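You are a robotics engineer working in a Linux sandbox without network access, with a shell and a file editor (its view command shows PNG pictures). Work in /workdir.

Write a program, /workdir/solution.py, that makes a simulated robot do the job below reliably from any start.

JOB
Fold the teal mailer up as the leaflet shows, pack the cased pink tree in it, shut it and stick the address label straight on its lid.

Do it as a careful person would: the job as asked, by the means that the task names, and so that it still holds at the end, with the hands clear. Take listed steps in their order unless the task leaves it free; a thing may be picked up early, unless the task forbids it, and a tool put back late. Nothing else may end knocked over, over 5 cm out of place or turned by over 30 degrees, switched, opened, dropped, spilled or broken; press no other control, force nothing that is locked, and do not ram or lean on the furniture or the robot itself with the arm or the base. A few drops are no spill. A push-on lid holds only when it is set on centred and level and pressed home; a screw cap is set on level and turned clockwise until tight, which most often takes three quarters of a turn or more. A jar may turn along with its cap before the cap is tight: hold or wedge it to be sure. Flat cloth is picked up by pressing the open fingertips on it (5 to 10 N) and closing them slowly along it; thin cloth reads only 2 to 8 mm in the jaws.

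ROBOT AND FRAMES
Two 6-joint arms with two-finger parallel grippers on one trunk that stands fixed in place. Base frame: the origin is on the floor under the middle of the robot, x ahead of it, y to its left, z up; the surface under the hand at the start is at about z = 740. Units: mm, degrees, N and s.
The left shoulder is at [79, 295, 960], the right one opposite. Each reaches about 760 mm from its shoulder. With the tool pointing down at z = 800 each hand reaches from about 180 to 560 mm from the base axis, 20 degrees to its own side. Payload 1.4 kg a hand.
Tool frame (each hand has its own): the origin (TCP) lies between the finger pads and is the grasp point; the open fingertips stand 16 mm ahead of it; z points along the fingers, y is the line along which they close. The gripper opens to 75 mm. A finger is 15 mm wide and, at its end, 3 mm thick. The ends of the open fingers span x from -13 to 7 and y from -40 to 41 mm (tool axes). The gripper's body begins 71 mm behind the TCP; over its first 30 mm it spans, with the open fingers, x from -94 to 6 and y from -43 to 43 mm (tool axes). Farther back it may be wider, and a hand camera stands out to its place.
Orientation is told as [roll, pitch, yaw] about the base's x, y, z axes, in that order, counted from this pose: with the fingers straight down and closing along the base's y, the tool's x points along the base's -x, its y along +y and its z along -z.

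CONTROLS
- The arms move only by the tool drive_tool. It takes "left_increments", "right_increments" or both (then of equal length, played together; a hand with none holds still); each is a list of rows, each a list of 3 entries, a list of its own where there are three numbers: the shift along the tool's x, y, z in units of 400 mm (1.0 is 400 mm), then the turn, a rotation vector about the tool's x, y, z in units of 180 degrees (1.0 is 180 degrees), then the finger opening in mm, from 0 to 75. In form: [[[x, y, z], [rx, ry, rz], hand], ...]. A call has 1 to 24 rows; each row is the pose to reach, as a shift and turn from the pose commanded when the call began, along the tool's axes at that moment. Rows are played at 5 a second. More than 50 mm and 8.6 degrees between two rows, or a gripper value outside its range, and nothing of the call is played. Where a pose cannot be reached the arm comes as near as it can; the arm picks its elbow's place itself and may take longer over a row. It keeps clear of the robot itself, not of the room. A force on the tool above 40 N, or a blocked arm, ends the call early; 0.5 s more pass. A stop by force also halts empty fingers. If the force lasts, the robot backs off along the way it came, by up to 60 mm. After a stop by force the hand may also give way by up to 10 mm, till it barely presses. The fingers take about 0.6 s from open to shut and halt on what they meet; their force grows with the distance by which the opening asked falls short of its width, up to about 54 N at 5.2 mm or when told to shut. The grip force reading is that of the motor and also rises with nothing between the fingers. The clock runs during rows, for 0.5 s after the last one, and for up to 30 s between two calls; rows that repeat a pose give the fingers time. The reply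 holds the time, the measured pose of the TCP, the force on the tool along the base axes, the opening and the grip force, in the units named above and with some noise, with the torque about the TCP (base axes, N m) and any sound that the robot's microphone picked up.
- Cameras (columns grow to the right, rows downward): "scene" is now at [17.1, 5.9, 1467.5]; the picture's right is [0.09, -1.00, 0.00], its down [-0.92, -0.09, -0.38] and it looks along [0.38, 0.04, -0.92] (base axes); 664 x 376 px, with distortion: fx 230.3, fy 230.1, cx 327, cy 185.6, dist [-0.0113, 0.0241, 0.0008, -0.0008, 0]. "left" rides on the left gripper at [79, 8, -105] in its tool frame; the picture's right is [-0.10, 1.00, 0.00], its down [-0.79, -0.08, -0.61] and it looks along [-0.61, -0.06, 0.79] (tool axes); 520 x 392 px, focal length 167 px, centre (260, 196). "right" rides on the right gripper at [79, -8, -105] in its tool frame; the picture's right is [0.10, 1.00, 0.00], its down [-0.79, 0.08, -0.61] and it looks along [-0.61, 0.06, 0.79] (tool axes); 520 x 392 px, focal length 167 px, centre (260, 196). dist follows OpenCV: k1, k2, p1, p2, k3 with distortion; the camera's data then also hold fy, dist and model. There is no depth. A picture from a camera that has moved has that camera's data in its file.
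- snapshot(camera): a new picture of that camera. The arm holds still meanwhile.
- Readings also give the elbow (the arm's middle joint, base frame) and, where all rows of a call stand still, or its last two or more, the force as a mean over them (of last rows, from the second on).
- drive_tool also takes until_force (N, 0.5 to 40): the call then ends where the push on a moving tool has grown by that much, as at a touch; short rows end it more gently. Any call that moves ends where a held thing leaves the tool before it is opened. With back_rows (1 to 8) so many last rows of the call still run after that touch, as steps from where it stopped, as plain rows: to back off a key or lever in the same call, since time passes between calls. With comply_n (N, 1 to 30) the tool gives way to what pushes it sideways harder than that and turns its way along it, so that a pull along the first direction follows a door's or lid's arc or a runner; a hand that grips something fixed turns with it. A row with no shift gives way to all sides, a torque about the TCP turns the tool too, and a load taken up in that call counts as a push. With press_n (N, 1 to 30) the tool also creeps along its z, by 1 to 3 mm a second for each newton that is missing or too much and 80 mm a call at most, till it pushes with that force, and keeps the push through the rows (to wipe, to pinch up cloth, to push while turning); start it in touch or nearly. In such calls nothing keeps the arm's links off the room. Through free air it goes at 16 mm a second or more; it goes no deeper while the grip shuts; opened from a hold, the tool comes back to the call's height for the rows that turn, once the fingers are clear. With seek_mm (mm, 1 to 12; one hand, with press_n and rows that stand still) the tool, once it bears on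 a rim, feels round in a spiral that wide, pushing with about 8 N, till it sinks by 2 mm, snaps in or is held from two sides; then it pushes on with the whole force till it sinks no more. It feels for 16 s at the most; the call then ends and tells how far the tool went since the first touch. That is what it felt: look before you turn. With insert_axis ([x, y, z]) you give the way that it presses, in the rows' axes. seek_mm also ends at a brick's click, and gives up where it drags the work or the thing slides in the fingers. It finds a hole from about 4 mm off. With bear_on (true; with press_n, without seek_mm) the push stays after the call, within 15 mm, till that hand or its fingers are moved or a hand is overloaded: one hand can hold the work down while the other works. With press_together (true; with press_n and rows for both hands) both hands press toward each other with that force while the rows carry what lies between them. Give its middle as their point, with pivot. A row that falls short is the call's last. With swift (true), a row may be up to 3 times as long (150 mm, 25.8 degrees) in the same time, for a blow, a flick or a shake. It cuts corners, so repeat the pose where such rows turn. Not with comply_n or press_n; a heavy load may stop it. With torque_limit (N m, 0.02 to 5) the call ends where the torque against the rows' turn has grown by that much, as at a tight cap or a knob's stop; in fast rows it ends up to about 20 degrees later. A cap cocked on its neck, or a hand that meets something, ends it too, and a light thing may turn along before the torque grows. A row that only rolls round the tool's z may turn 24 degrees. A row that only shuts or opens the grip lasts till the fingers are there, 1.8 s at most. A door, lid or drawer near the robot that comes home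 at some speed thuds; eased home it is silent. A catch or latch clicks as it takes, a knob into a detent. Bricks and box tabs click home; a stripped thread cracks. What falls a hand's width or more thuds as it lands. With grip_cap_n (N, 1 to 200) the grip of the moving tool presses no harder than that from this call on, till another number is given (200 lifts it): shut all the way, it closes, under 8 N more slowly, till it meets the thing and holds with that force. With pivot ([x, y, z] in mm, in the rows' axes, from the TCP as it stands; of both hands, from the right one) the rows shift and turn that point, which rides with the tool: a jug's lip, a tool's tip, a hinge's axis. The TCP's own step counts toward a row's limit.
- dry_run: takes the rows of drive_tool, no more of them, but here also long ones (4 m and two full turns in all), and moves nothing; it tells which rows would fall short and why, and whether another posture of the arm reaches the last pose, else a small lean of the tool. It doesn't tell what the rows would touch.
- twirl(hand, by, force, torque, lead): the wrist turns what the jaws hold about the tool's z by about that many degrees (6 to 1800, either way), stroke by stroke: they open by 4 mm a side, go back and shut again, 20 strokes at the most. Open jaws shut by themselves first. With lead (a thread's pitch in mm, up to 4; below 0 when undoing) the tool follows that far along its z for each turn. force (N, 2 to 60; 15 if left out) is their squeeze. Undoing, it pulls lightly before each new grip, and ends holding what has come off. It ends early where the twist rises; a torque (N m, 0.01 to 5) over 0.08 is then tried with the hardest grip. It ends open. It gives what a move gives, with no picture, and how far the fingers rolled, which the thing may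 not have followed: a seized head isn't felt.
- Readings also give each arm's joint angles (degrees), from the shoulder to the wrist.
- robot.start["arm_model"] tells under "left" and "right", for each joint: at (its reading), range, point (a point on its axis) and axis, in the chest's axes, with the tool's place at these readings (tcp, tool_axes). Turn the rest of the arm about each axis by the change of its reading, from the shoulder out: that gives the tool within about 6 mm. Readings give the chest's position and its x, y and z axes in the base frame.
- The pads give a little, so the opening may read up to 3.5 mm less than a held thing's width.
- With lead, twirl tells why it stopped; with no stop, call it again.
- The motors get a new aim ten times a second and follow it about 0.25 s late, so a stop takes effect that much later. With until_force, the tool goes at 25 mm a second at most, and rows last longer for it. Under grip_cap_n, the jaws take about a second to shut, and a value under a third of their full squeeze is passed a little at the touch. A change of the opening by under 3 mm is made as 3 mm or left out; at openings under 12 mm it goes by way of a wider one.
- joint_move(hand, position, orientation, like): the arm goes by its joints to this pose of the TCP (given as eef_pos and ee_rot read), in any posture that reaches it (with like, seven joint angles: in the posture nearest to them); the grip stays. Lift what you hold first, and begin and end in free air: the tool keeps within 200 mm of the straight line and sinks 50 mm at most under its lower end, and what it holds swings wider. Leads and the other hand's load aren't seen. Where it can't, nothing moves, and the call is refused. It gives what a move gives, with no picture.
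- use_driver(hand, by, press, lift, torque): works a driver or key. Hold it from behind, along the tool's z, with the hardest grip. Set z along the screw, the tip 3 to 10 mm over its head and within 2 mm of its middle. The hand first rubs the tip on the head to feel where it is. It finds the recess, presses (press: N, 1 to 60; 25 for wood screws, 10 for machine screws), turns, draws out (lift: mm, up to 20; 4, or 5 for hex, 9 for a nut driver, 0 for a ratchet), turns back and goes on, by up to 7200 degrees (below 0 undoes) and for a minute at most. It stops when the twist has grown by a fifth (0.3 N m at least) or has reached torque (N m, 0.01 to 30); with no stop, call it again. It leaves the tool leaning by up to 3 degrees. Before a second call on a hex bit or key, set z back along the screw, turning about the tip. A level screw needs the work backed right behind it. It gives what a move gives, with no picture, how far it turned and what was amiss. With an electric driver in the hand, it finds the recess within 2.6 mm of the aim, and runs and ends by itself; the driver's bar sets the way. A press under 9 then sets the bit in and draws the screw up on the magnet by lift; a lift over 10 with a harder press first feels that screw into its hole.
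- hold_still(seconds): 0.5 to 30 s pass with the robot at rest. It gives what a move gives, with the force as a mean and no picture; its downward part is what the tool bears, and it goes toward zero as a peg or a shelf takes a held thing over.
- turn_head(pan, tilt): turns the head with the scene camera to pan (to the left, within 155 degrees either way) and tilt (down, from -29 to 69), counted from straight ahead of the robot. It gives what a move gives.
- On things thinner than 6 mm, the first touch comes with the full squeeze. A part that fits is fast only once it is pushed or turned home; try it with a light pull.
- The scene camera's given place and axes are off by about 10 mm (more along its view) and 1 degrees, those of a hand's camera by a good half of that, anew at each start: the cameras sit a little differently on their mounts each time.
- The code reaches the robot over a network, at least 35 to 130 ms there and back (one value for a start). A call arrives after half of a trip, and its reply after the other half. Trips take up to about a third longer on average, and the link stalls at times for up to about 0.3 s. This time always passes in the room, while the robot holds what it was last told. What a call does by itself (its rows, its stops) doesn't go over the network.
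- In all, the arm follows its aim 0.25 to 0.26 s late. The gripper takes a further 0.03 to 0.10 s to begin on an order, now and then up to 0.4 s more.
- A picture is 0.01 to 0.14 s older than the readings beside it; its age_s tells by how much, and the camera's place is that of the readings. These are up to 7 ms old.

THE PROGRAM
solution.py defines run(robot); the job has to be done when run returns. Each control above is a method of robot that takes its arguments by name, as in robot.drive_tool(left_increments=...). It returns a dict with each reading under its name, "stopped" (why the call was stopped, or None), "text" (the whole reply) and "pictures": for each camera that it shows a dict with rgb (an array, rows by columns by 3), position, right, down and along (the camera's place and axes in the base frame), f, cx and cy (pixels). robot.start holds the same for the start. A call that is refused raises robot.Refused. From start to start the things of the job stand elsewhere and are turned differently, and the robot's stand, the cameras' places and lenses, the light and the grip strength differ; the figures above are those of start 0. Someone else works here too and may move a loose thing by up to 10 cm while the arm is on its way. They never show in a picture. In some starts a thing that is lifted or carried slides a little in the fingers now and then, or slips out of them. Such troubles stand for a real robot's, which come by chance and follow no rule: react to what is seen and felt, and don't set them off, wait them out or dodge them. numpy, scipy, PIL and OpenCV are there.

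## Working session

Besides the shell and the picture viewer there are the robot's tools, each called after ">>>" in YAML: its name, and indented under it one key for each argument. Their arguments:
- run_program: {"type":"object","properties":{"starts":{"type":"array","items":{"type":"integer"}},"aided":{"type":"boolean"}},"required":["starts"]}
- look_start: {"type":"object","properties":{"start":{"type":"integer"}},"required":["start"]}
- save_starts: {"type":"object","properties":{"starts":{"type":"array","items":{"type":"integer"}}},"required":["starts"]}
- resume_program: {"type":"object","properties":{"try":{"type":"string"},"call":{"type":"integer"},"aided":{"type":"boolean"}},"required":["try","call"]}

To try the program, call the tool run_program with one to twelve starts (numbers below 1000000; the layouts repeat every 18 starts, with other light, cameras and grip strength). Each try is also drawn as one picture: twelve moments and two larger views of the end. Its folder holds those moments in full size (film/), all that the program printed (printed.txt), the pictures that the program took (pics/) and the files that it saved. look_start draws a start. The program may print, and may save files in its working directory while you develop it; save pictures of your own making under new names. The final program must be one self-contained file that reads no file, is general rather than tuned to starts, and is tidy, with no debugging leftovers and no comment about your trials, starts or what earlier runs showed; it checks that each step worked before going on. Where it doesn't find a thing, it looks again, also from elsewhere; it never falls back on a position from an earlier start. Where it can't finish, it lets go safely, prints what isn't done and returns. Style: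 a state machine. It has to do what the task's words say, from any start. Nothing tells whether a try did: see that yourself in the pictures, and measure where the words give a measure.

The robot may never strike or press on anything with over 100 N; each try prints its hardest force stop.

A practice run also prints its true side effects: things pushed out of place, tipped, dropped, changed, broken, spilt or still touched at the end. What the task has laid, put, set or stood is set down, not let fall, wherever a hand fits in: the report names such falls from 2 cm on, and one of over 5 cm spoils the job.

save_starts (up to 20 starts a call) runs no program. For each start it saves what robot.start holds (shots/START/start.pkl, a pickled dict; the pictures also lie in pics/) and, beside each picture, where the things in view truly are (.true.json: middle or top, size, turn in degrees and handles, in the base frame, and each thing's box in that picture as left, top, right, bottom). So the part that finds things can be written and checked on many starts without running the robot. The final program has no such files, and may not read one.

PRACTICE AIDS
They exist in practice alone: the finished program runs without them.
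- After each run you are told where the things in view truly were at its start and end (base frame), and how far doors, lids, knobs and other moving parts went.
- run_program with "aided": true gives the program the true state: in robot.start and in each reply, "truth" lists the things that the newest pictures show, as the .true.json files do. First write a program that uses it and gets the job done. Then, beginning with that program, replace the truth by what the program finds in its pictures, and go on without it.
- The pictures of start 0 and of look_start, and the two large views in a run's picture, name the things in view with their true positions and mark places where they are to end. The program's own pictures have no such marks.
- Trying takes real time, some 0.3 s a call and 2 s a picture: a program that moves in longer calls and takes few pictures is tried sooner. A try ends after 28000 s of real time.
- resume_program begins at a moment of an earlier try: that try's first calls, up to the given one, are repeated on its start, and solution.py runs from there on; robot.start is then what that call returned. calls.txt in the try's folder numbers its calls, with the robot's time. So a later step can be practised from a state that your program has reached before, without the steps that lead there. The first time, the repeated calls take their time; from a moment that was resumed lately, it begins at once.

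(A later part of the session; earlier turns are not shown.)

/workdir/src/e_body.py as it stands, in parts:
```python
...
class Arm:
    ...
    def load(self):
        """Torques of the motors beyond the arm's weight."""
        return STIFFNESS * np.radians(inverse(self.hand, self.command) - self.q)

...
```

```bash
cd /workdir; cat dev/ex.py dev/h.py dev/m.sh dev/x11.py dev/x12.py dev/x7.py dev/t32.py
```

```text
from h import *
from g_paths import *
BN=['fing']*FINGERS+['body']*16+['motor']+['wrist']*3+['brack']*4+['cam']+['upper']*5+['fore']*5+['link']*3
def why(b,hand,p,box,others,ways=None,side=None):
    side=side or hand; passing=[f[SAME_SIDE[side]] for f in p.passing]
    q=b.belief.joints(hand,box@MIRROR[side]@p.poses@MIRROR[side])
    for w in ([None] if p.free else range(q.shape[1]) if ways is None else ways):
        out=[]
        for i in range(len(q)):
            qq=q[i,ways[i] if p.free else w]; m=np.minimum(qq-Q_MIN,Q_MAX-qq); m[2]=min(m[2],(qq[2]-FOREARM_RISE-12)/2)
            c,r=b.belief.balls(hand,qq,p.gaps[i]); card=card_distance(box@folded(p.folds[i][SAME_SIDE[side]]),c); card[SAME_SIDE[side][[INDEX[n] for n in p.touching]],:FINGERS]=99
            for st in passing: card=np.minimum(card,card_distance(box@folded(st),c))
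            sp=np.stack([card.min(0),*b.distances(c,others)])-r-ROOM_NEEDED; k,j=np.unravel_index(sp.argmin(),sp.shape)
            if m.min()<4: out.append(f'{i}:J{m.argmin()+1}={qq[m.argmin()]:.0f}')
            elif sp.min()<0: out.append(f"{i}:{BN[j]}-{[short(PANELS[card[:,j].argmin()].name),'room','plate','other'][k]}{sp.min():.0f}")
        print('  way',w,*out)
def ypr(M):
    R=(M@DOWN)[...,:3,:3]; return Rotation.from_matrix(R).as_euler('ZXY',degrees=True)[...,[0,2,1]]
def wrench(b,h,point):
    "force and moment that the tool exerts at a point, from the joints' deflection"
    a=b.arms[h]; L=levers(h,a.q,apply(forward(h,a.q),point)); L2=[levers(h,a.q,apply(forward(h,a.q),point)+1000*e)-L for e in np.eye(3)]
    ax=np.stack([L2[1][:,2],L2[2][:,0],L2[0][:,1]],1)
    return np.linalg.solve(np.c_[L,ax],a.load)
def st(b,h,tag='',at=None):
    at=b.arms[h].contact if at is None else at; I=inv(b.belief.box); M=I@b.tool(h); A=I@b.aim(h); w=wrench(b,h,at); R=I[:3,:3]
    print(b.robot.n,tag,h[0],apply(M,at),'err',apply(M,at)-apply(A,at),rotvec(M@inv(A)),'F',R@w[:3],'M',(R@w[3:]*100).round(),'gap',b.arms[h].opening,b.robot.last[h+'_grasp_force'])
def plan(b,h,p,box=None,others=None,side=None):
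    box=b.belief.box if box is None else box; others=others or b.balls(OTHER[h])
    pl=Plan(b,h,side or h,p,box,others); print('plan',h,side or '',f'slack {pl.slack:.1f} cost {pl.cost:.1f}',ypr(pl.local[[1,-1]]).round().tolist() if pl.cost<1e6 else '')
    if pl.slack<0 and np.ndim(box)==2: why(b,h,p,box,others,(pl.ways if p.free else pl.ways[:1]) if pl.cost<1e6 else [0],side)
    return pl
from j_mover import *
def drag(b,W):
    S=spot(b.belief.box); t=np.linspace(0,1,2+int(norm((np.array(W)-S)*(1,1,2.2))/35))[:,None]; B=on_table(*(S+t*(np.array(W)-S)).T); BB=np.r_[B[:1],B]
    P=[]; o=NOBODY
    for h in SIDE:
        P.append(plan(b,h,hold_path(b.folds(h),[(0,115,CARD)],('left outer','left top'),7,35,len(B)),BB,o)); o=P[0].balls()
    b.drag(P,B[1:]); snap(b,'dragged')
    for h in SIDE: b.park(h)
    b.look('scene'); tr(b)
def holder(b,h,p,pts=((-20,115,CARD),(20,115,CARD),(0,135,CARD)),touch=('left outer','left top')):
    o=OTHER[h]; pl=plan(b,h,p,others=NOBODY)
    balls=tuple(np.concatenate(x) for x in zip(*pl.balls()[::2]))
    return pl,plan(b,o,hold_path(b.folds(o),pts,touch,passing=[f[SAME_SIDE['right']] for f in p.folds[1::2]]),others=balls)
_lag=Hands.lag
def lag(s,h,d):
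    r=_lag(s,h,d)
    if VERB[0]>1 and not getattr(s.robot.r,'mock',0) is True: [s.snapshot(c) for c in CAMS]; s.robot.fresh=list(s.robot.truth) if len(CAMS)>1 else s.robot.fresh; tr(s,f'lag {r[0]:.1f} push {norm(s.arms[h].force):.1f} gap {s.arms[h].opening} tip {apply(inv(s.belief.box)@s.tool(h),TIP)}')
    return r
Hands.lag=lag
def after(b,h,slide=3,**folds):
    for n,(a,s) in folds.items(): b.belief.expect_fold(n.replace('_',' '),a,s)
    b.belief.expect_box(None,slide,slide*.6)
    for k in h.split(): b.park(k)
    b.look('scene'); tr(b)
_play=Body.play
WATCH=[]
def play(s,tracks,*a,**k):
    r=_play(s,tracks,*a,**k)
    if WATCH and not getattr(s.robot.r,'mock',0) is True:
        for h in tracks: st(s,h)
        for c in WATCH:
            if c in ('scene',*SIDE): s.snapshot(c); tr(s) if c==WATCH[-1] and VERB[0]>1 else 0
    return r
Body.play=play

_pi=Path.__init__
def pi(s,stages,touching=(),*a,**k): _pi(s,stages,touching,*a,**k); s.touching=touching
Path.__init__=pi
Arm.held=np.zeros((0,4))
def old(robot,run,n,cls=None):
    b=upgrade(load(robot,run,n),cls or Mover)
    if getattr(b,'room',None) is None:
        _,name,v,_,_=pickle.load(open(sorted(glob.glob(f'/workdir/runs/{run}*/fit*_scene.jpg'))[-1].replace('_scene.jpg','.pkl'),'rb')); b.room=Room(v,b.camera(name,v))
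    if mock(b): b.see_tree=lambda n:b.room.tree
    return b
def mock(b): return getattr(b.robot.r,'mock',0) is True
def steer(b,W,hands=SIDE):
    S=spot(b.belief.box); t=np.linspace(0,1,2+int(norm((np.array(W)-S)*(1,1,2.2))/35))[:,None]; B=on_table(*(S+t*(np.array(W)-S)).T)
    pl=min((plan(b,h,handle_path(b.folds(h),len(B)),np.r_[B[:1],B]) for h in hands),key=lambda p:p.cost)
    b.steer(pl,B[1:]); after(b,pl.hand,1)
def where(b,steps,top=6,folds=None):
    "steps: list of (name, [(hand,side,path)...]); progressive filter"
    t=time.time(); free,cost,before=b.routes(); k=np.flatnonzero((free>8)&(cost<5e3)&(abs(SPOTS[:,2])<=50)); L=np.full(len(k),99.)
    for name,opts in steps:
        l=np.max([p.leeway(b,h,s,BOXES[k]) for h,s,p in opts],0); print(name,(l>0).sum(),'of',len(k),f'{time.time()-t:.0f}s',SPOTS[k[l>0]].min(0,initial=999),SPOTS[k[l>0]].max(0,initial=-999))
        if not (l>0).any(): break
        k,L=k[l>0],np.minimum(L,l)[l>0]
    o=np.argsort(cost[k]/40-np.minimum(L,10))[:top]; print(np.c_[SPOTS[k[o]],L[o],cost[k[o]]].round().tolist())
    return k[o],before
def opts(b,f,sides=SIDE,folds=None,hands=SIDE):
    F=b.belief.folds if folds is None else folds; out=[]
    for s in sides:
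        p=f(F[SAME_SIDE[s]]); out+=[(h,s,p) for h in hands]
    return out
def best(b,O):
    P=[Plan(b,h,s,p,b.belief.box,NOBODY) for h,s,p in O]; pl=min(P,key=lambda p:p.cost+1e3*(p.slack<0)); print('BEST',pl.hand,pl.side,[round(p.slack) for p in P],f'{pl.cost:.1f}',ypr(pl.local[[1,-1]]).round().tolist()); return pl
def holder2(b,pl,pts=((-20,115,CARD),(20,115,CARD),(0,135,CARD),(0,60,CARD)),touch=('left outer','left top','bottom')):
    o=OTHER[pl.hand]; p=pl.path; F=[f[SAME_SIDE[pl.side]][SAME_SIDE[o]] for f in p.folds[1::2]]
    balls=tuple(np.concatenate(x) for x in zip(*pl.balls()[::2]))
    return plan(b,o,hold_path(b.folds(o),pts,touch,passing=F),others=balls)
def holder2(b,pl):
    t=time.time(); ho=b.holder(pl); print('holder',ho.hand,f'{ho.slack:.1f} {ho.cost:.1f}',apply(ho.local[1],TIP),ypr(ho.local[1]).round(),f'{time.time()-t:.1f}s'); return ho
CAMS=['scene']
Body.clicks=0
def holder2(b,pl):
    ho=b.holder(pl,b.belief.box); print('holder',ho.hand,f'{ho.slack:.1f} {ho.cost:.1f}',apply(ho.local[1],TIP) if ho.cost<1e6 else ''); return ho
def both(b,O,box=None,firm=False):
    box=b.belief.box if box is None else box
    P=sorted((Plan(b,h,s,p,box,NOBODY) for h,s,p in O),key=lambda p:p.cost); print('slacks',[(p.hand[0],round(p.slack)) for p in P])
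    for pl in P:
        if pl.slack<-2.5: continue
        ho=b.holder(pl,box,firm); print("  ho",round(ho.slack))
        if ho.slack>=-2: print(' use',pl.hand,pl.side,ypr(pl.local[[1,-1]]).round().tolist(),'hold',apply(ho.local[1],TIP),f'{ho.slack:.0f}'); return pl,ho
"development harness: logging, checkpoints, truth"
import sys,pickle,os,time,glob,copy; sys.path[:0]=['/workdir/src','/workdir/dev']
from e_body import *
import e_body
np.set_printoptions(precision=1,suppress=True,linewidth=220)
class Logged:
    def __init__(s,robot,n=0): s.r=robot; s.n=n; s.start=robot.start; s.Refused=robot.Refused; s.truth={}; s.last=robot.start; s.note(robot.start); s.t0=time.time(); s.fresh=[]
    def note(s,r):
        s.fresh=[t['name'] for t in r.get('truth',[])]
        for t in r.get('truth',[]): s.truth[t['name']]=t
    def __getattr__(s,k):
        f=getattr(s.r,k)
        def g(**a):
            s.n+=1; r=f(**a); s.note(r)
            if 'time_s' in r: s.last=r
            for l in r['text'].split('\n'):
                if any(w in l for w in('reach','sound','heard','click','thud')): print('  !!',s.n,l[:200])
            if r.get('stopped'): print('  STOP',s.n,r['stopped'])
            return r
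        return g
def short(n): return n.replace('teal mailer ','').replace('left ','L').replace('right ','R').replace(' wall','').replace('wall ','').replace(' flap','').replace('lid wing','wing').replace('front ear','fear').replace('back ear','bear')
def tr(b,tag=''):
    R=b.robot; T=R.truth; B=b.belief
    est={short(p.name):a for p,a in zip(PANELS,B.folds)}
    tru={short(n):(t['now'],n in R.fresh) for n,t in T.items() if 'now' in t}
    if ONLY: print(R.n,tag,'|',*[f"{n} {tru[n][0]:.0f}" for n in ONLY if n in tru],T.get('teal mailer',{}).get('tilt')); return
    s=' '.join(f"{n} {tru[n][0]:.0f}/{a:.0f}" if tru.get(n,(0,0))[1] else f"{n} ?/{a:.0f}" for n,a in est.items() if max(abs(tru[n][0]) if tru.get(n,(0,0))[1] else 0,abs(a))>2.5)
    m=T.get('teal mailer') if 'teal mailer' in R.fresh else None
    print(R.n,tag,'|',s,'|',(f"box {m['centre']} {wrap(m['yaw']+90):.0f} tilt {m['tilt']}" if m else ''),'est',spot(B.box))
def tip(b,h,tag='',at=TIP):
    M=inv(b.belief.box)@b.tool(h); A=inv(b.belief.box)@b.aim(h); r=b.robot.last
    print(b.robot.n,tag,h[0],'tip',apply(M,at),'err',apply(M,at)-apply(A,at),'F',np.array(r.get(h+'_mean force',r[h+'_ft_force'])),'gap',r[h+'_finger_gap'],r[h+'_grasp_force'])
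def draw(view,fit,z=1):
    im=cv2.resize(view.rgb[...,::-1].clip(0,255).astype(np.uint8),None,fx=z,fy=z,interpolation=cv2.INTER_CUBIC)
    if fit.rims:
        for u,g in zip(fit.rims.pixels,fit.agrees): cv2.circle(im,tuple(int(v) for v in (u+.5)*z),1 if z>1 else 0,(0,255,255) if g else (0,0,255),-1)
    return im
_look=Body.look
def look(s,name,view=None,guesses=()):
    R=s.robot
    if not isinstance(R,Logged): return _look(s,name,view,guesses)
    view=view or s.snapshot(name)
    if getattr(R.r,'mock',0) is True: return NoFit()
    s.robot=None; pickle.dump((s,name,view,R.truth,R.fresh),open(f'fit{R.n:03d}.pkl','wb')); s.robot=R
    f=_look(s,name,view,guesses)
    cv2.imwrite(f'fit{R.n:03d}_{name}.jpg',draw(view,f,2))
    if VERB[0] or f.share<.6: print('   fit',R.n,name,f'{f.share:.2f}',f.agrees.sum())
    if VERB[0]: tr(s)
    return f
VERB=[1]
Body.look=look
def mark(b,tag=''):
    if getattr(b.robot.r,'mock',0) is True: return
    R=b.robot; b.robot=None; pickle.dump(b,open(f'ck{R.n}.pkl','wb')); b.robot=R; print('## mark',R.n,tag,f"t={R.last.get('time_s',0):.0f} real={time.time()-R.t0:.0f}")
def load(robot,run,n):
    f=glob.glob(f'/workdir/runs/{run}*/ck{n}.pkl')+glob.glob(f'/workdir/runs/{run}*/fit{n:03d}.pkl'); b=pickle.load(open(f[0],'rb'))
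    if isinstance(b,tuple): b=b[0]
    b.robot=Logged(robot,n); return b
Arm.contact=TIP
class Refused(Exception): pass
class Mock:
    "perfectly tracking robot without pictures"
    Refused=Refused; mock=True; case=False
    def __init__(s): s.start=pickle.load(open('/workdir/shots/8/start.pkl','rb')); s.t=0; s.rows=[]; s.b=None; s.cmd={h:Arm(h,s.start).command for h in SIDE}; s.gap={h:75 for h in SIDE}
    def reply(s):
        r={'time_s':s.t,'stopped':None,'text':''}
        for h in SIDE:
            M=s.cmd[h]
            if s.b and norm(s.b.arms[h].force)>0: M=forward(h,s.b.arms[h].goal)
            r.update({h+'_eef_pos':M[:3,3],h+'_ee_rot':Rotation.from_matrix((M@DOWN)[:3,:3]).as_euler('xyz',degrees=True),h+'_finger_gap':max(s.gap[h],50 if s.case else 2.2),h+'_ft_force':[0,0,0],h+'_grasp_force':0})
        return r
    def hold_still(s,seconds): s.t+=seconds; return s.reply()
    def turn_head(s,**k): return s.reply()
    def snapshot(s,camera):
        p=dict(s.start['pictures'][camera])
        if camera in SIDE:
            C=s.cmd[camera]@Arm(camera,s.start).given_mount; p.update(position=C[:3,3],right=C[:3,0],down=C[:3,1],along=C[:3,2])
        return {'pictures':{camera:p},'text':''}
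    def drive_tool(s,**k):
        if 'grip_cap_n' in k: s.case=k['grip_cap_n']==18
        for h in SIDE:
            R=k.get(h+'_increments')
            if not R: continue
            assert len(R)<=24
            M=np.array([s.cmd[h]@shift(np.array(r[0])*400)@spin(np.array(r[1])*180) for r in R]); q=inverse(h,M)
            c,rad=arm_balls(h,q,np.array([r[2] for r in R])); d=((c@PLATE[:,:3].T+PLATE[:,3]).max(-1)-rad).min()
            if s.b:
                cl=s.b.clearance(h,s.b.arms[h].goal,R[-1][2])
                if cl[1]<-2 or cl[3]<-8: print('  MOCK clear',h,cl)
            if joint_margin(q).min()<1.5 or d<3: print('  MOCK limit',h,joint_margin(q).min().round(1),'plate',d.round(1),q[joint_margin(q).argmin()])
            s.cmd[h]=M[-1]; s.gap[h]=R[-1][2]
        s.t+=.2*len(R or k.get('left_increments'))+.5; return s.reply()
class NoFit:
    share=1.;good=True;agrees=np.ones(99,bool);rims=None;change=np.zeros(23);gain=np.zeros((59,23));prior=spread=np.eye(23)
    def support(s,n): return 50,50
_load=load
def load(robot,run,n):
    b=_load(robot,run,n)
    if getattr(robot,'mock',0) is True: robot.b=b; robot.cmd={h:b.arms[h].command for h in SIDE}
    return b
def sol(mod): open('/workdir/solution.py','w').write(f"import sys; sys.path.insert(0,'/workdir/dev')\nfrom {mod} import run\n")
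def upgrade(b,cls): b.__class__=cls; return b
def snap(b,tag=''): b.snapshot('scene'); tr(b,tag)
ONLY=[]
#!/bin/bash
# run a module on the mock robot and make it the program
mkdir -p /tmp/mock; cd /tmp/mock; python3 -c "
import sys; sys.path.insert(0,'/workdir/dev')
import h,$1
h.sol('$1'); $1.run(h.Mock()); print('mock ok')" 2>&1 | ${2:-grep -v -E "tip|est"} | tail -${3:-15}
from ex import *
LOCK=lambda s:{f'{s}_outer':(90,1),f'{s}_top':(80,2),f'{s}_inner':(100,2),'front':(85,2),'back':(85,2),f'{s}_front_ear':(90,1),f'{s}_back_ear':(90,1)}
def side(b,s):
    B=b.belief; S=s[0].upper(); ONLY[:]=f'front back {S}fear {S}bear {S}outer {S}top {S}inner'.split(); CAMS[:]=['scene']
    pl,ho=both(b,opts(b,top_roll,[s],None,[s]),firm=True); b.hold(ho); b.roll_top(pl)
    B.expect_fold(f'{s} outer',26,6); B.expect_fold(f'{s} top',57,5); B.expect_fold(f'{s} inner',14,5); b.look(s); b.look('scene'); tr(b); mark(b,'rolled')
    pl=plan(b,s,side_close(b.folds(s))); VERB[0]=2; CAMS[:]=['scene']
    ok=b.close_side(pl); print(ok); VERB[0]=0; b.park(s); b.leave(ho); after(b,'left right',2,**LOCK(s)); mark(b,s); return ok or mock(b)
def run(robot):
    b=old(robot,'069',612); VERB[0]=0; B=b.belief; ONLY[:]='front back Lfear Lbear Rfear Rbear'.split()
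    for w in ():
        B.expect_fold(w,79,2)
        pl,ho=both(b,opts(b,lambda f:wall_poke(f,w,97,70)))
        b.hold(ho); b.poke(pl,w,3); b.leave(ho)
        after(b,'left right',2,**{w:(85,3)})
    mark(b,'nudged')
    steer(b,(380,-25,-8))
    if side(b,"left"): steer(b,(400,10,8)); side(b,"right")
from x11 import *
def run(robot):
    b=old(robot,'071',780); B=b.belief; s='right'; S='R'; ONLY[:]=f'front back {S}fear {S}bear {S}outer {S}top {S}inner'.split()
    pl=plan(b,s,side_close(b.folds(s))); VERB[0]=2
    ok=b.close_side(pl); print(ok); VERB[0]=0; b.park(s); b.release('left'); after(b,'left right',2,**LOCK(s)); mark(b,s)
from ex import *
def run(robot):
    b=old(robot,'047',212); VERB[0]=0; B=b.belief; h='left'
    print(spot(b.room.tree),spot(b.room.feeder),spot(b.room.leaflet),b.room.edge)
    for P in b.lay_bys()[::5]:
        print('try',spot(P))
        if b.case_plan(P): break
    b.move_case(P); b.park('left'); snap(b); print(b.robot.truth.get('cased pink tree')); mark(b,'parked')
    VERB[0]=2
    for last in (138,125,110,95,80):
        p=back_roll(b.folds(h),last)
        if Plan(b,h,h,p,B.box,NOBODY).slack>=0: break
    print('last',last)
    pl,ho=holder(b,h,p)
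    b.hold(ho); b.roll(pl,lever=58); b.let_go(ho.hand)
    after(b,'left right',4,back=(rest_angle(last),8),lid=(3,5),left_wing=(5,8)); mark(b,'back')
from ex import *
b=old(Mock(),'072',831); B=b.belief; F=B.folds.copy()
F=creased(F,lid=0,tuck=0,left_wing=0,right_wing=0)
F2=creased(F,left_wing=84,right_wing=84); F3=creased(F2,tuck=66); F4=creased(F3,tuck=106,lid=20)
p=tuck_roll(F2); print(p.poses[1,[-1,-9],:3,2]); print(p.slack[0].reshape(6,-1).round())
for name,p in (('roll',tuck_roll(F2,110)),('roll',tuck_roll(F,140))):
  for h in ['left']:
    for yaw in (-30,-15,0,15,30,45,60,90):
      print(h,f'{yaw:4}',*[' '.join(f"{max(l,-9):3.0f}" for l in p.leeway(b,h,'left',on_table(x,np.array((-100,-50,0,50,100)),yaw)))+' |' for x in (320,360,400,440,480)])
```

```bash
cd /workdir; ls runs/072_start8 runs/072_start8/film | head -80; ls w shots/8 shots/8/pics; cat shots/8/pics/000_scene.true.json | head -c 6000
```

```text
runs/072_start8:
calls.txt
ck831.pkl
film
film.png
fit783.pkl
fit783_right.jpg
fit831.pkl
fit831_scene.jpg
pics
printed.txt
solution.py

runs/072_start8/film:
00_1100s.png
01_1222s.png
02_1348s.png
03_1362s.png
04_1364s.png
05_1371s.png
06_1373s.png
07_1375s.png
08_1378s.png
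09_1385s.png
10_1390s.png
11_1408s.png
shots/8:
pics
start.pkl

shots/8/pics:
000_left.json
000_left.png
000_left.true.json
000_right.json
000_right.png
000_right.true.json
000_scene.json
000_scene.png
000_scene.true.json

w:
a.png
b.png
cal.pkl
g_paths_ridge.py
scenes0.png
scenes1.png
scenes2.png
z0.png
{"time_s": 0.0, "things": [{"name": "teal mailer", "centre": [401.0, 14.0, 741.0], "size": [176.0, 118.0, 3.0], "yaw": -96.0, "tilt": 0, "foot_top_z": [740.0, 743.0], "box": [301, 140, 365, 182]}, {"name": "cased pink tree", "centre": [578.0, 191.0, 760.0], "size": [100.0, 52.0, 41.0], "yaw": 142.0, "tilt": 0, "foot_top_z": [740.0, 781.0], "box": [262, 90, 296, 125]}, {"name": "teal mailer inside", "top": [405.0, 14.0, 743.0], "size": [132.0, 91.0], "yaw": -96.0}, {"name": "address label", "centre": [566.0, -280.0, 815.0], "size": [56.0, 86.0, 0.0], "yaw": -73.0, "tilt": 0, "foot_top_z": [814.0, 816.0], "box": [421, 88, 451, 115]}, {"name": "orange carnelian tree", "centre": [371.0, 485.0, 772.0], "size": [42.0, 42.0, 63.0], "yaw": -90.0, "tilt": 0, "foot_top_z": [740.0, 803.0], "box": [158, 151, 182, 172]}, {"name": "yellow citrine tree", "centre": [406.0, 425.0, 772.0], "size": [42.0, 42.0, 63.0], "yaw": -90.0, "tilt": 0, "foot_top_z": [740.0, 803.0], "box": [183, 141, 204, 162]}, {"name": "purple amethyst tree", "centre": [451.0, 485.0, 772.0], "size": [42.0, 42.0, 63.0], "yaw": -90.0, "tilt": 0, "foot_top_z": [740.0, 803.0], "box": [165, 127, 188, 148]}, {"name": "blue sodalite tree", "centre": [486.0, 425.0, 772.0], "size": [42.0, 42.0, 63.0], "yaw": -90.0, "tilt": 0, "foot_top_z": [740.0, 803.0], "box": [188, 118, 209, 138]}, {"name": "stepped side", "centre": [483.0, 551.0, 850.0], "size": [6.0, 192.0, 209.0], "yaw": -90.0, "tilt": 0, "foot_top_z": [746.0, 955.0],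 "box": [120, 55, 168, 158]}, {"name": "stepped side", "centre": [483.0, 599.0, 850.0], "size": [6.0, 192.0, 209.0], "yaw": -90.0, "tilt": 0, "foot_top_z": [746.0, 955.0], "box": [100, 53, 147, 158]}, {"name": "slotted block", "centre": [484.0, 575.0, 750.0], "size": [80.0, 185.0, 20.0], "yaw": -90.0, "tilt": 0, "foot_top_z": [740.0, 760.0], "box": [133, 106, 175, 160]}, {"name": "green aventurine tree", "centre": [536.0, 485.0, 772.0], "size": [42.0, 42.0, 63.0], "yaw": -90.0, "tilt": 0, "foot_top_z": [740.0, 803.0], "box": [172, 103, 193, 125]}, {"name": "new roller", "centre": [531.0, -750.0, 766.0], "size": [152.0, 29.0, 29.0], "yaw": -90.0, "tilt": 0, "foot_top_z": [751.0, 780.0], "box": [564, 119, 610, 127]}, {"name": "roller cradle", "centre": [531.0, -745.0, 752.0], "size": [100.0, 44.0, 25.0], "yaw": -90.0, "tilt": 0, "foot_top_z": [740.0, 765.0], "box": [563, 116, 610, 134]}, {"name": "red garnet tree", "centre": [571.0, 425.0, 772.0], "size": [42.0, 42.0, 63.0], "yaw": -90.0, "tilt": 0, "foot_top_z": [740.0, 803.0], "box": [195, 95, 214, 116]}, {"name": "teal mailer left inner wall", "centre": [421.0, 195.0, 741.0], "handles": [[423.0, 215.0, 741.0]], "moves": "turns", "axis": [0.99, -0.11, 0.0], "pivot": [418.0, 166.0, 741.0], "now": 0.0, "shut_open": [90.0, 0.0], "box": [261, 137, 287, 171]}]}
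```

View /workdir/start0/pics/000_scene.png

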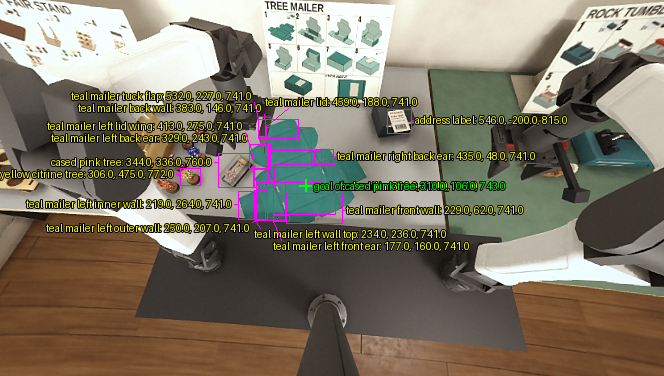

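```bash
cd /workdir; ls -la pics w; ls runs | head -20; grep -h -i -E "lid|tuck|wing" runs/072_start8/printed.txt | tail -5; python3 - <<'E'
import pickle,sys
sys.path[:0]=['/workdir/dev','/workdir/src']
from ex import *
b,name,v,T,fresh=pickle.load(open('/workdir/runs/072_start8/fit831.pkl','rb'))
for n,t in T.items():
    if 'mailer' in n or 'label' in n or 'pink' in n: print({k:x for k,x in t.items() if k not in ('box',)})
E
```

```text
pics:
total 8
drwxr-xr-x 2 agent agent 4096 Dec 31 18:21 .
drwxr-xr-x 9 agent agent 4096 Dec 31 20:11 ..

w:
total 113272
drwxr-xr-x 2 agent agent      4096 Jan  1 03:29 .
drwxr-xr-x 9 agent agent      4096 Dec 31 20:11 ..
-rw-r--r-- 1 agent agent    628414 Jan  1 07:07 a.png
-rw-r--r-- 1 agent agent   4595529 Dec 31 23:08 b.png
-rw-r--r-- 1 agent agent 102840743 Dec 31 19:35 cal.pkl
-rw-r--r-- 1 agent agent      8435 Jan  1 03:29 g_paths_ridge.py
-rw-r--r-- 1 agent agent   2202621 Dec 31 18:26 scenes0.png
-rw-r--r-- 1 agent agent   2171906 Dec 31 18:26 scenes1.png
-rw-r--r-- 1 agent agent   2109373 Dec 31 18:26 scenes2.png
-rw-r--r-- 1 agent agent   1411991 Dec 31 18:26 z0.png
002_start14
003_start8
004_start8
005_start8
006_start8
007_start8
008_start8
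009_start8
010_start8
011_start8
012_start8
013_start8
014_start8
015_start8
016_start6
017_start6
018_start6
019_start6
020_start6
021_start8
{'name': 'teal mailer', 'centre': [399.0, 19.0, 741.0], 'size': [176.0, 118.0, 3.0], 'yaw': -82.0, 'tilt': 0, 'foot_top_z': [740.0, 743.0]}
{'name': 'cased pink tree', 'centre': [641.0, 347.0, 760.0], 'size': [100.0, 52.0, 41.0], 'yaw': 179.0, 'tilt': 0, 'foot_top_z': [740.0, 781.0]}
{'name': 'teal mailer inside', 'top': [403.0, 19.0, 743.0], 'size': [132.0, 91.0], 'yaw': -82.0}
{'name': 'address label', 'centre': [566.0, -280.0, 815.0], 'size': [56.0, 86.0, 0.0], 'yaw': -73.0, 'tilt': 0, 'foot_top_z': [814.0, 816.0]}
{'name': 'teal mailer front wall', 'centre': [340.0, 11.0, 770.0], 'moves': 'turns', 'axis': [-0.14, 0.99, 0.0], 'pivot': [341.0, 11.0, 741.0], 'now': 88.7, 'shut_open': [90.0, 0.0]}
{'name': 'teal mailer left front ear', 'centre': [355.0, 98.0, 770.0], 'handles': [[375.0, 102.0, 766.0]], 'moves': 'turns', 'axis': [0.02, 0.0, -1.0], 'pivot': [329.0, 95.0, 771.0], 'now': 89.5, 'shut_open': [90.0, 0.0]}
{'name': 'teal mailer right inner wall', 'centre': [411.0, -62.0, 772.0], 'handles': [[411.0, -61.0, 751.0]], 'moves': 'turns', 'axis': [-0.99, -0.14, 0.0], 'pivot': [411.0, -63.0, 801.0], 'now': 98.8, 'shut_open': [90.0, 0.0]}
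{'name': 'teal mailer left inner wall', 'centre': [388.0, 99.0, 772.0], 'handles': [[388.0, 99.0, 752.0]], 'moves': 'turns', 'axis': [0.99, 0.14, 0.0], 'pivot': [388.0, 100.0, 801.0], 'now': 100.1, 'shut_open': [90.0, 0.0]}
{'name': 'teal mailer left wall top', 'centre': [388.0, 103.0, 800.0], 'moves': 'turns', 'axis': [0.99, 0.14, 0.0], 'pivot': [387.0, 107.0, 800.0], 'now': 79.1, 'shut_open': [90.0, 0.0]}
{'name': 'teal mailer left outer wall', 'centre': [387.0, 106.0, 771.0], 'moves': 'turns', 'axis': [0.99, 0.14, 0.0], 'pivot': [387.0, 106.0, 741.0], 'now': 89.6, 'shut_open': [90.0, 0.0]}
{'name': 'teal mailer right wall top', 'centre': [411.0, -66.0, 800.0], 'moves': 'turns', 'axis': [-0.99, -0.14, 0.0], 'pivot': [412.0, -69.0, 800.0], 'now': 80.4, 'shut_open': [90.0, 0.0]}
{'name': 'teal mailer right front ear', 'centre': [378.0, -70.0, 770.0], 'handles': [[399.0, -67.0, 766.0]], 'moves': 'turns', 'axis': [-0.02, 0.0, 1.0], 'pivot': [352.0, -74.0, 771.0], 'now': 89.5, 'shut_open': [90.0, 0.0]}
{'name': 'teal mailer left back ear', 'centre': [422.0, 108.0, 771.0], 'handles': [[402.0, 105.0, 769.0]], 'moves': 'turns', 'axis': [0.08, 0.01, 1.0], 'pivot': [448.0, 111.0, 771.0], 'now': 89.5, 'shut_open': [90.0, 0.0]}
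{'name': 'teal mailer right outer wall', 'centre': [412.0, -69.0, 771.0], 'moves': 'turns', 'axis': [-0.99, -0.14, 0.0], 'pivot': [412.0, -69.0, 741.0], 'now': 89.6, 'shut_open': [90.0, 0.0]}
{'name': 'teal mailer right lid wing', 'centre': [479.0, -70.0, 858.0], 'handles': [[483.0, -89.0, 870.0]], 'moves': 'turns', 'axis': [-0.07, -0.01, -1.0], 'pivot': [476.0, -49.0, 855.0], 'now': 0.0, 'shut_open': [90.0, 0.0]}
{'name': 'teal mailer back wall', 'centre': [460.0, 27.0, 771.0], 'moves': 'turns', 'axis': [0.14, -0.99, 0.0], 'pivot': [458.0, 27.0, 741.0], 'now': 85.5, 'shut_open': [90.0, 0.0]}
{'name': 'teal mailer right back ear', 'centre': [445.0, -61.0, 771.0], 'handles': [[424.0, -65.0, 769.0]], 'moves': 'turns', 'axis': [-0.08, -0.01, -1.0], 'pivot': [471.0, -58.0, 771.0], 'now': 89.5, 'shut_open': [90.0, 0.0]}
{'name': 'teal mailer lid', 'centre': [467.0, 28.0, 857.0], 'moves': 'turns', 'axis': [0.14, -0.99, 0.0], 'pivot': [462.0, 27.0, 799.0], 'now': 0.2, 'shut_open': [90.0, 0.0]}
{'name': 'teal mailer left lid wing', 'centre': [453.0, 125.0, 858.0], 'handles': [[451.0, 145.0, 870.0]], 'moves': 'turns', 'axis': [0.07, 0.01, 1.0], 'pivot': [456.0, 104.0, 855.0], 'now': 0.5, 'shut_open': [90.0, 0.0]}
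{'name': 'label feeder', 'centre': [604.0, -269.0, 777.0], 'size': [120.0, 118.0, 75.0], 'yaw': -73.0, 'tilt': 0, 'foot_top_z': [740.0, 815.0]}
```

View /workdir/runs/072_start8/film/11_1408s.png

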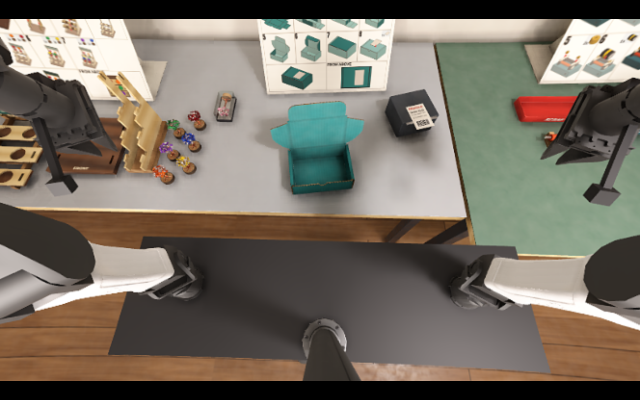

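```bash
cd /workdir; ls runs/002_start14/pics runs/003_start8/pics runs/004_start8/pics | head -70; cat dev/crop.py dev/mont.py
```

```text
runs/002_start14/pics:
000_left.json
000_left.png
000_right.json
000_right.png
000_scene.json
000_scene.png

runs/003_start8/pics:
000_left.json
000_left.png
000_right.json
000_right.png
000_scene.json
000_scene.png
005_left.json
005_left.png

runs/004_start8/pics:
000_left.json
000_left.png
000_right.json
000_right.png
000_scene.json
000_scene.png
002_scene.json
002_scene.png
005_left.json
005_left.png
009_left.json
009_left.png
012_left.json
012_left.png
016_left.json
016_left.png
019_right.json
019_right.png
023_right.json
023_right.png
026_right.json
026_right.png
030_left.json
030_left.png
033_right.json
033_right.png
034_left.json
034_left.png
035_scene.json
035_scene.png
import cv2,glob,sys
sys.path.insert(0,'/workdir/dev'); from mont import mont
# crop.py pattern first last x0 y0 x1 y1 scale cols
import os; R=sorted(glob.glob("/workdir/runs/"+os.environ.get("R","")+"*"))[-1]; a=sys.argv; fs=sorted(glob.glob(f'{R}/pics/*{a[1]}.png'))[int(a[2]):int(a[3]) or None]; x0,y0,x1,y1=map(int,a[4:8]); ims=[]
for f in fs:
    im=cv2.imread(f)[y0:y1,x0:x1].copy(); im=cv2.resize(im,None,fx=float(a[8]),fy=float(a[8]),interpolation=cv2.INTER_CUBIC); cv2.putText(im,f.split('/')[-1][:-4],(3,14),0,.5,(0,255,255),1); ims.append(im)
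mont('/workdir/w/a.png',int(a[9]),1,ims)
import sys,cv2,numpy as np,glob,os
# usage: mont.py out cols scale files...
def mont(out,cols,sc,files):
    ims=[]
    for f in files:
        im=cv2.imread(f) if isinstance(f,str) else f
        im=cv2.resize(im,None,fx=sc,fy=sc,interpolation=cv2.INTER_CUBIC if sc>1 else cv2.INTER_AREA)
        if isinstance(f,str): cv2.putText(im,os.path.basename(f)[:-4],(3,14),0,0.5,(0,255,255),1)
        ims.append(im)
    H=max(i.shape[0] for i in ims);W=max(i.shape[1] for i in ims)
    rows=(len(ims)+cols-1)//cols
    o=np.zeros((rows*H,cols*W,3),np.uint8)
    for k,i in enumerate(ims): o[k//cols*H:k//cols*H+i.shape[0],k%cols*W:k%cols*W+i.shape[1]]=i
    cv2.imwrite(out,o)
if __name__=='__main__': mont(sys.argv[1],int(sys.argv[2]),float(sys.argv[3]),sys.argv[4:])
```

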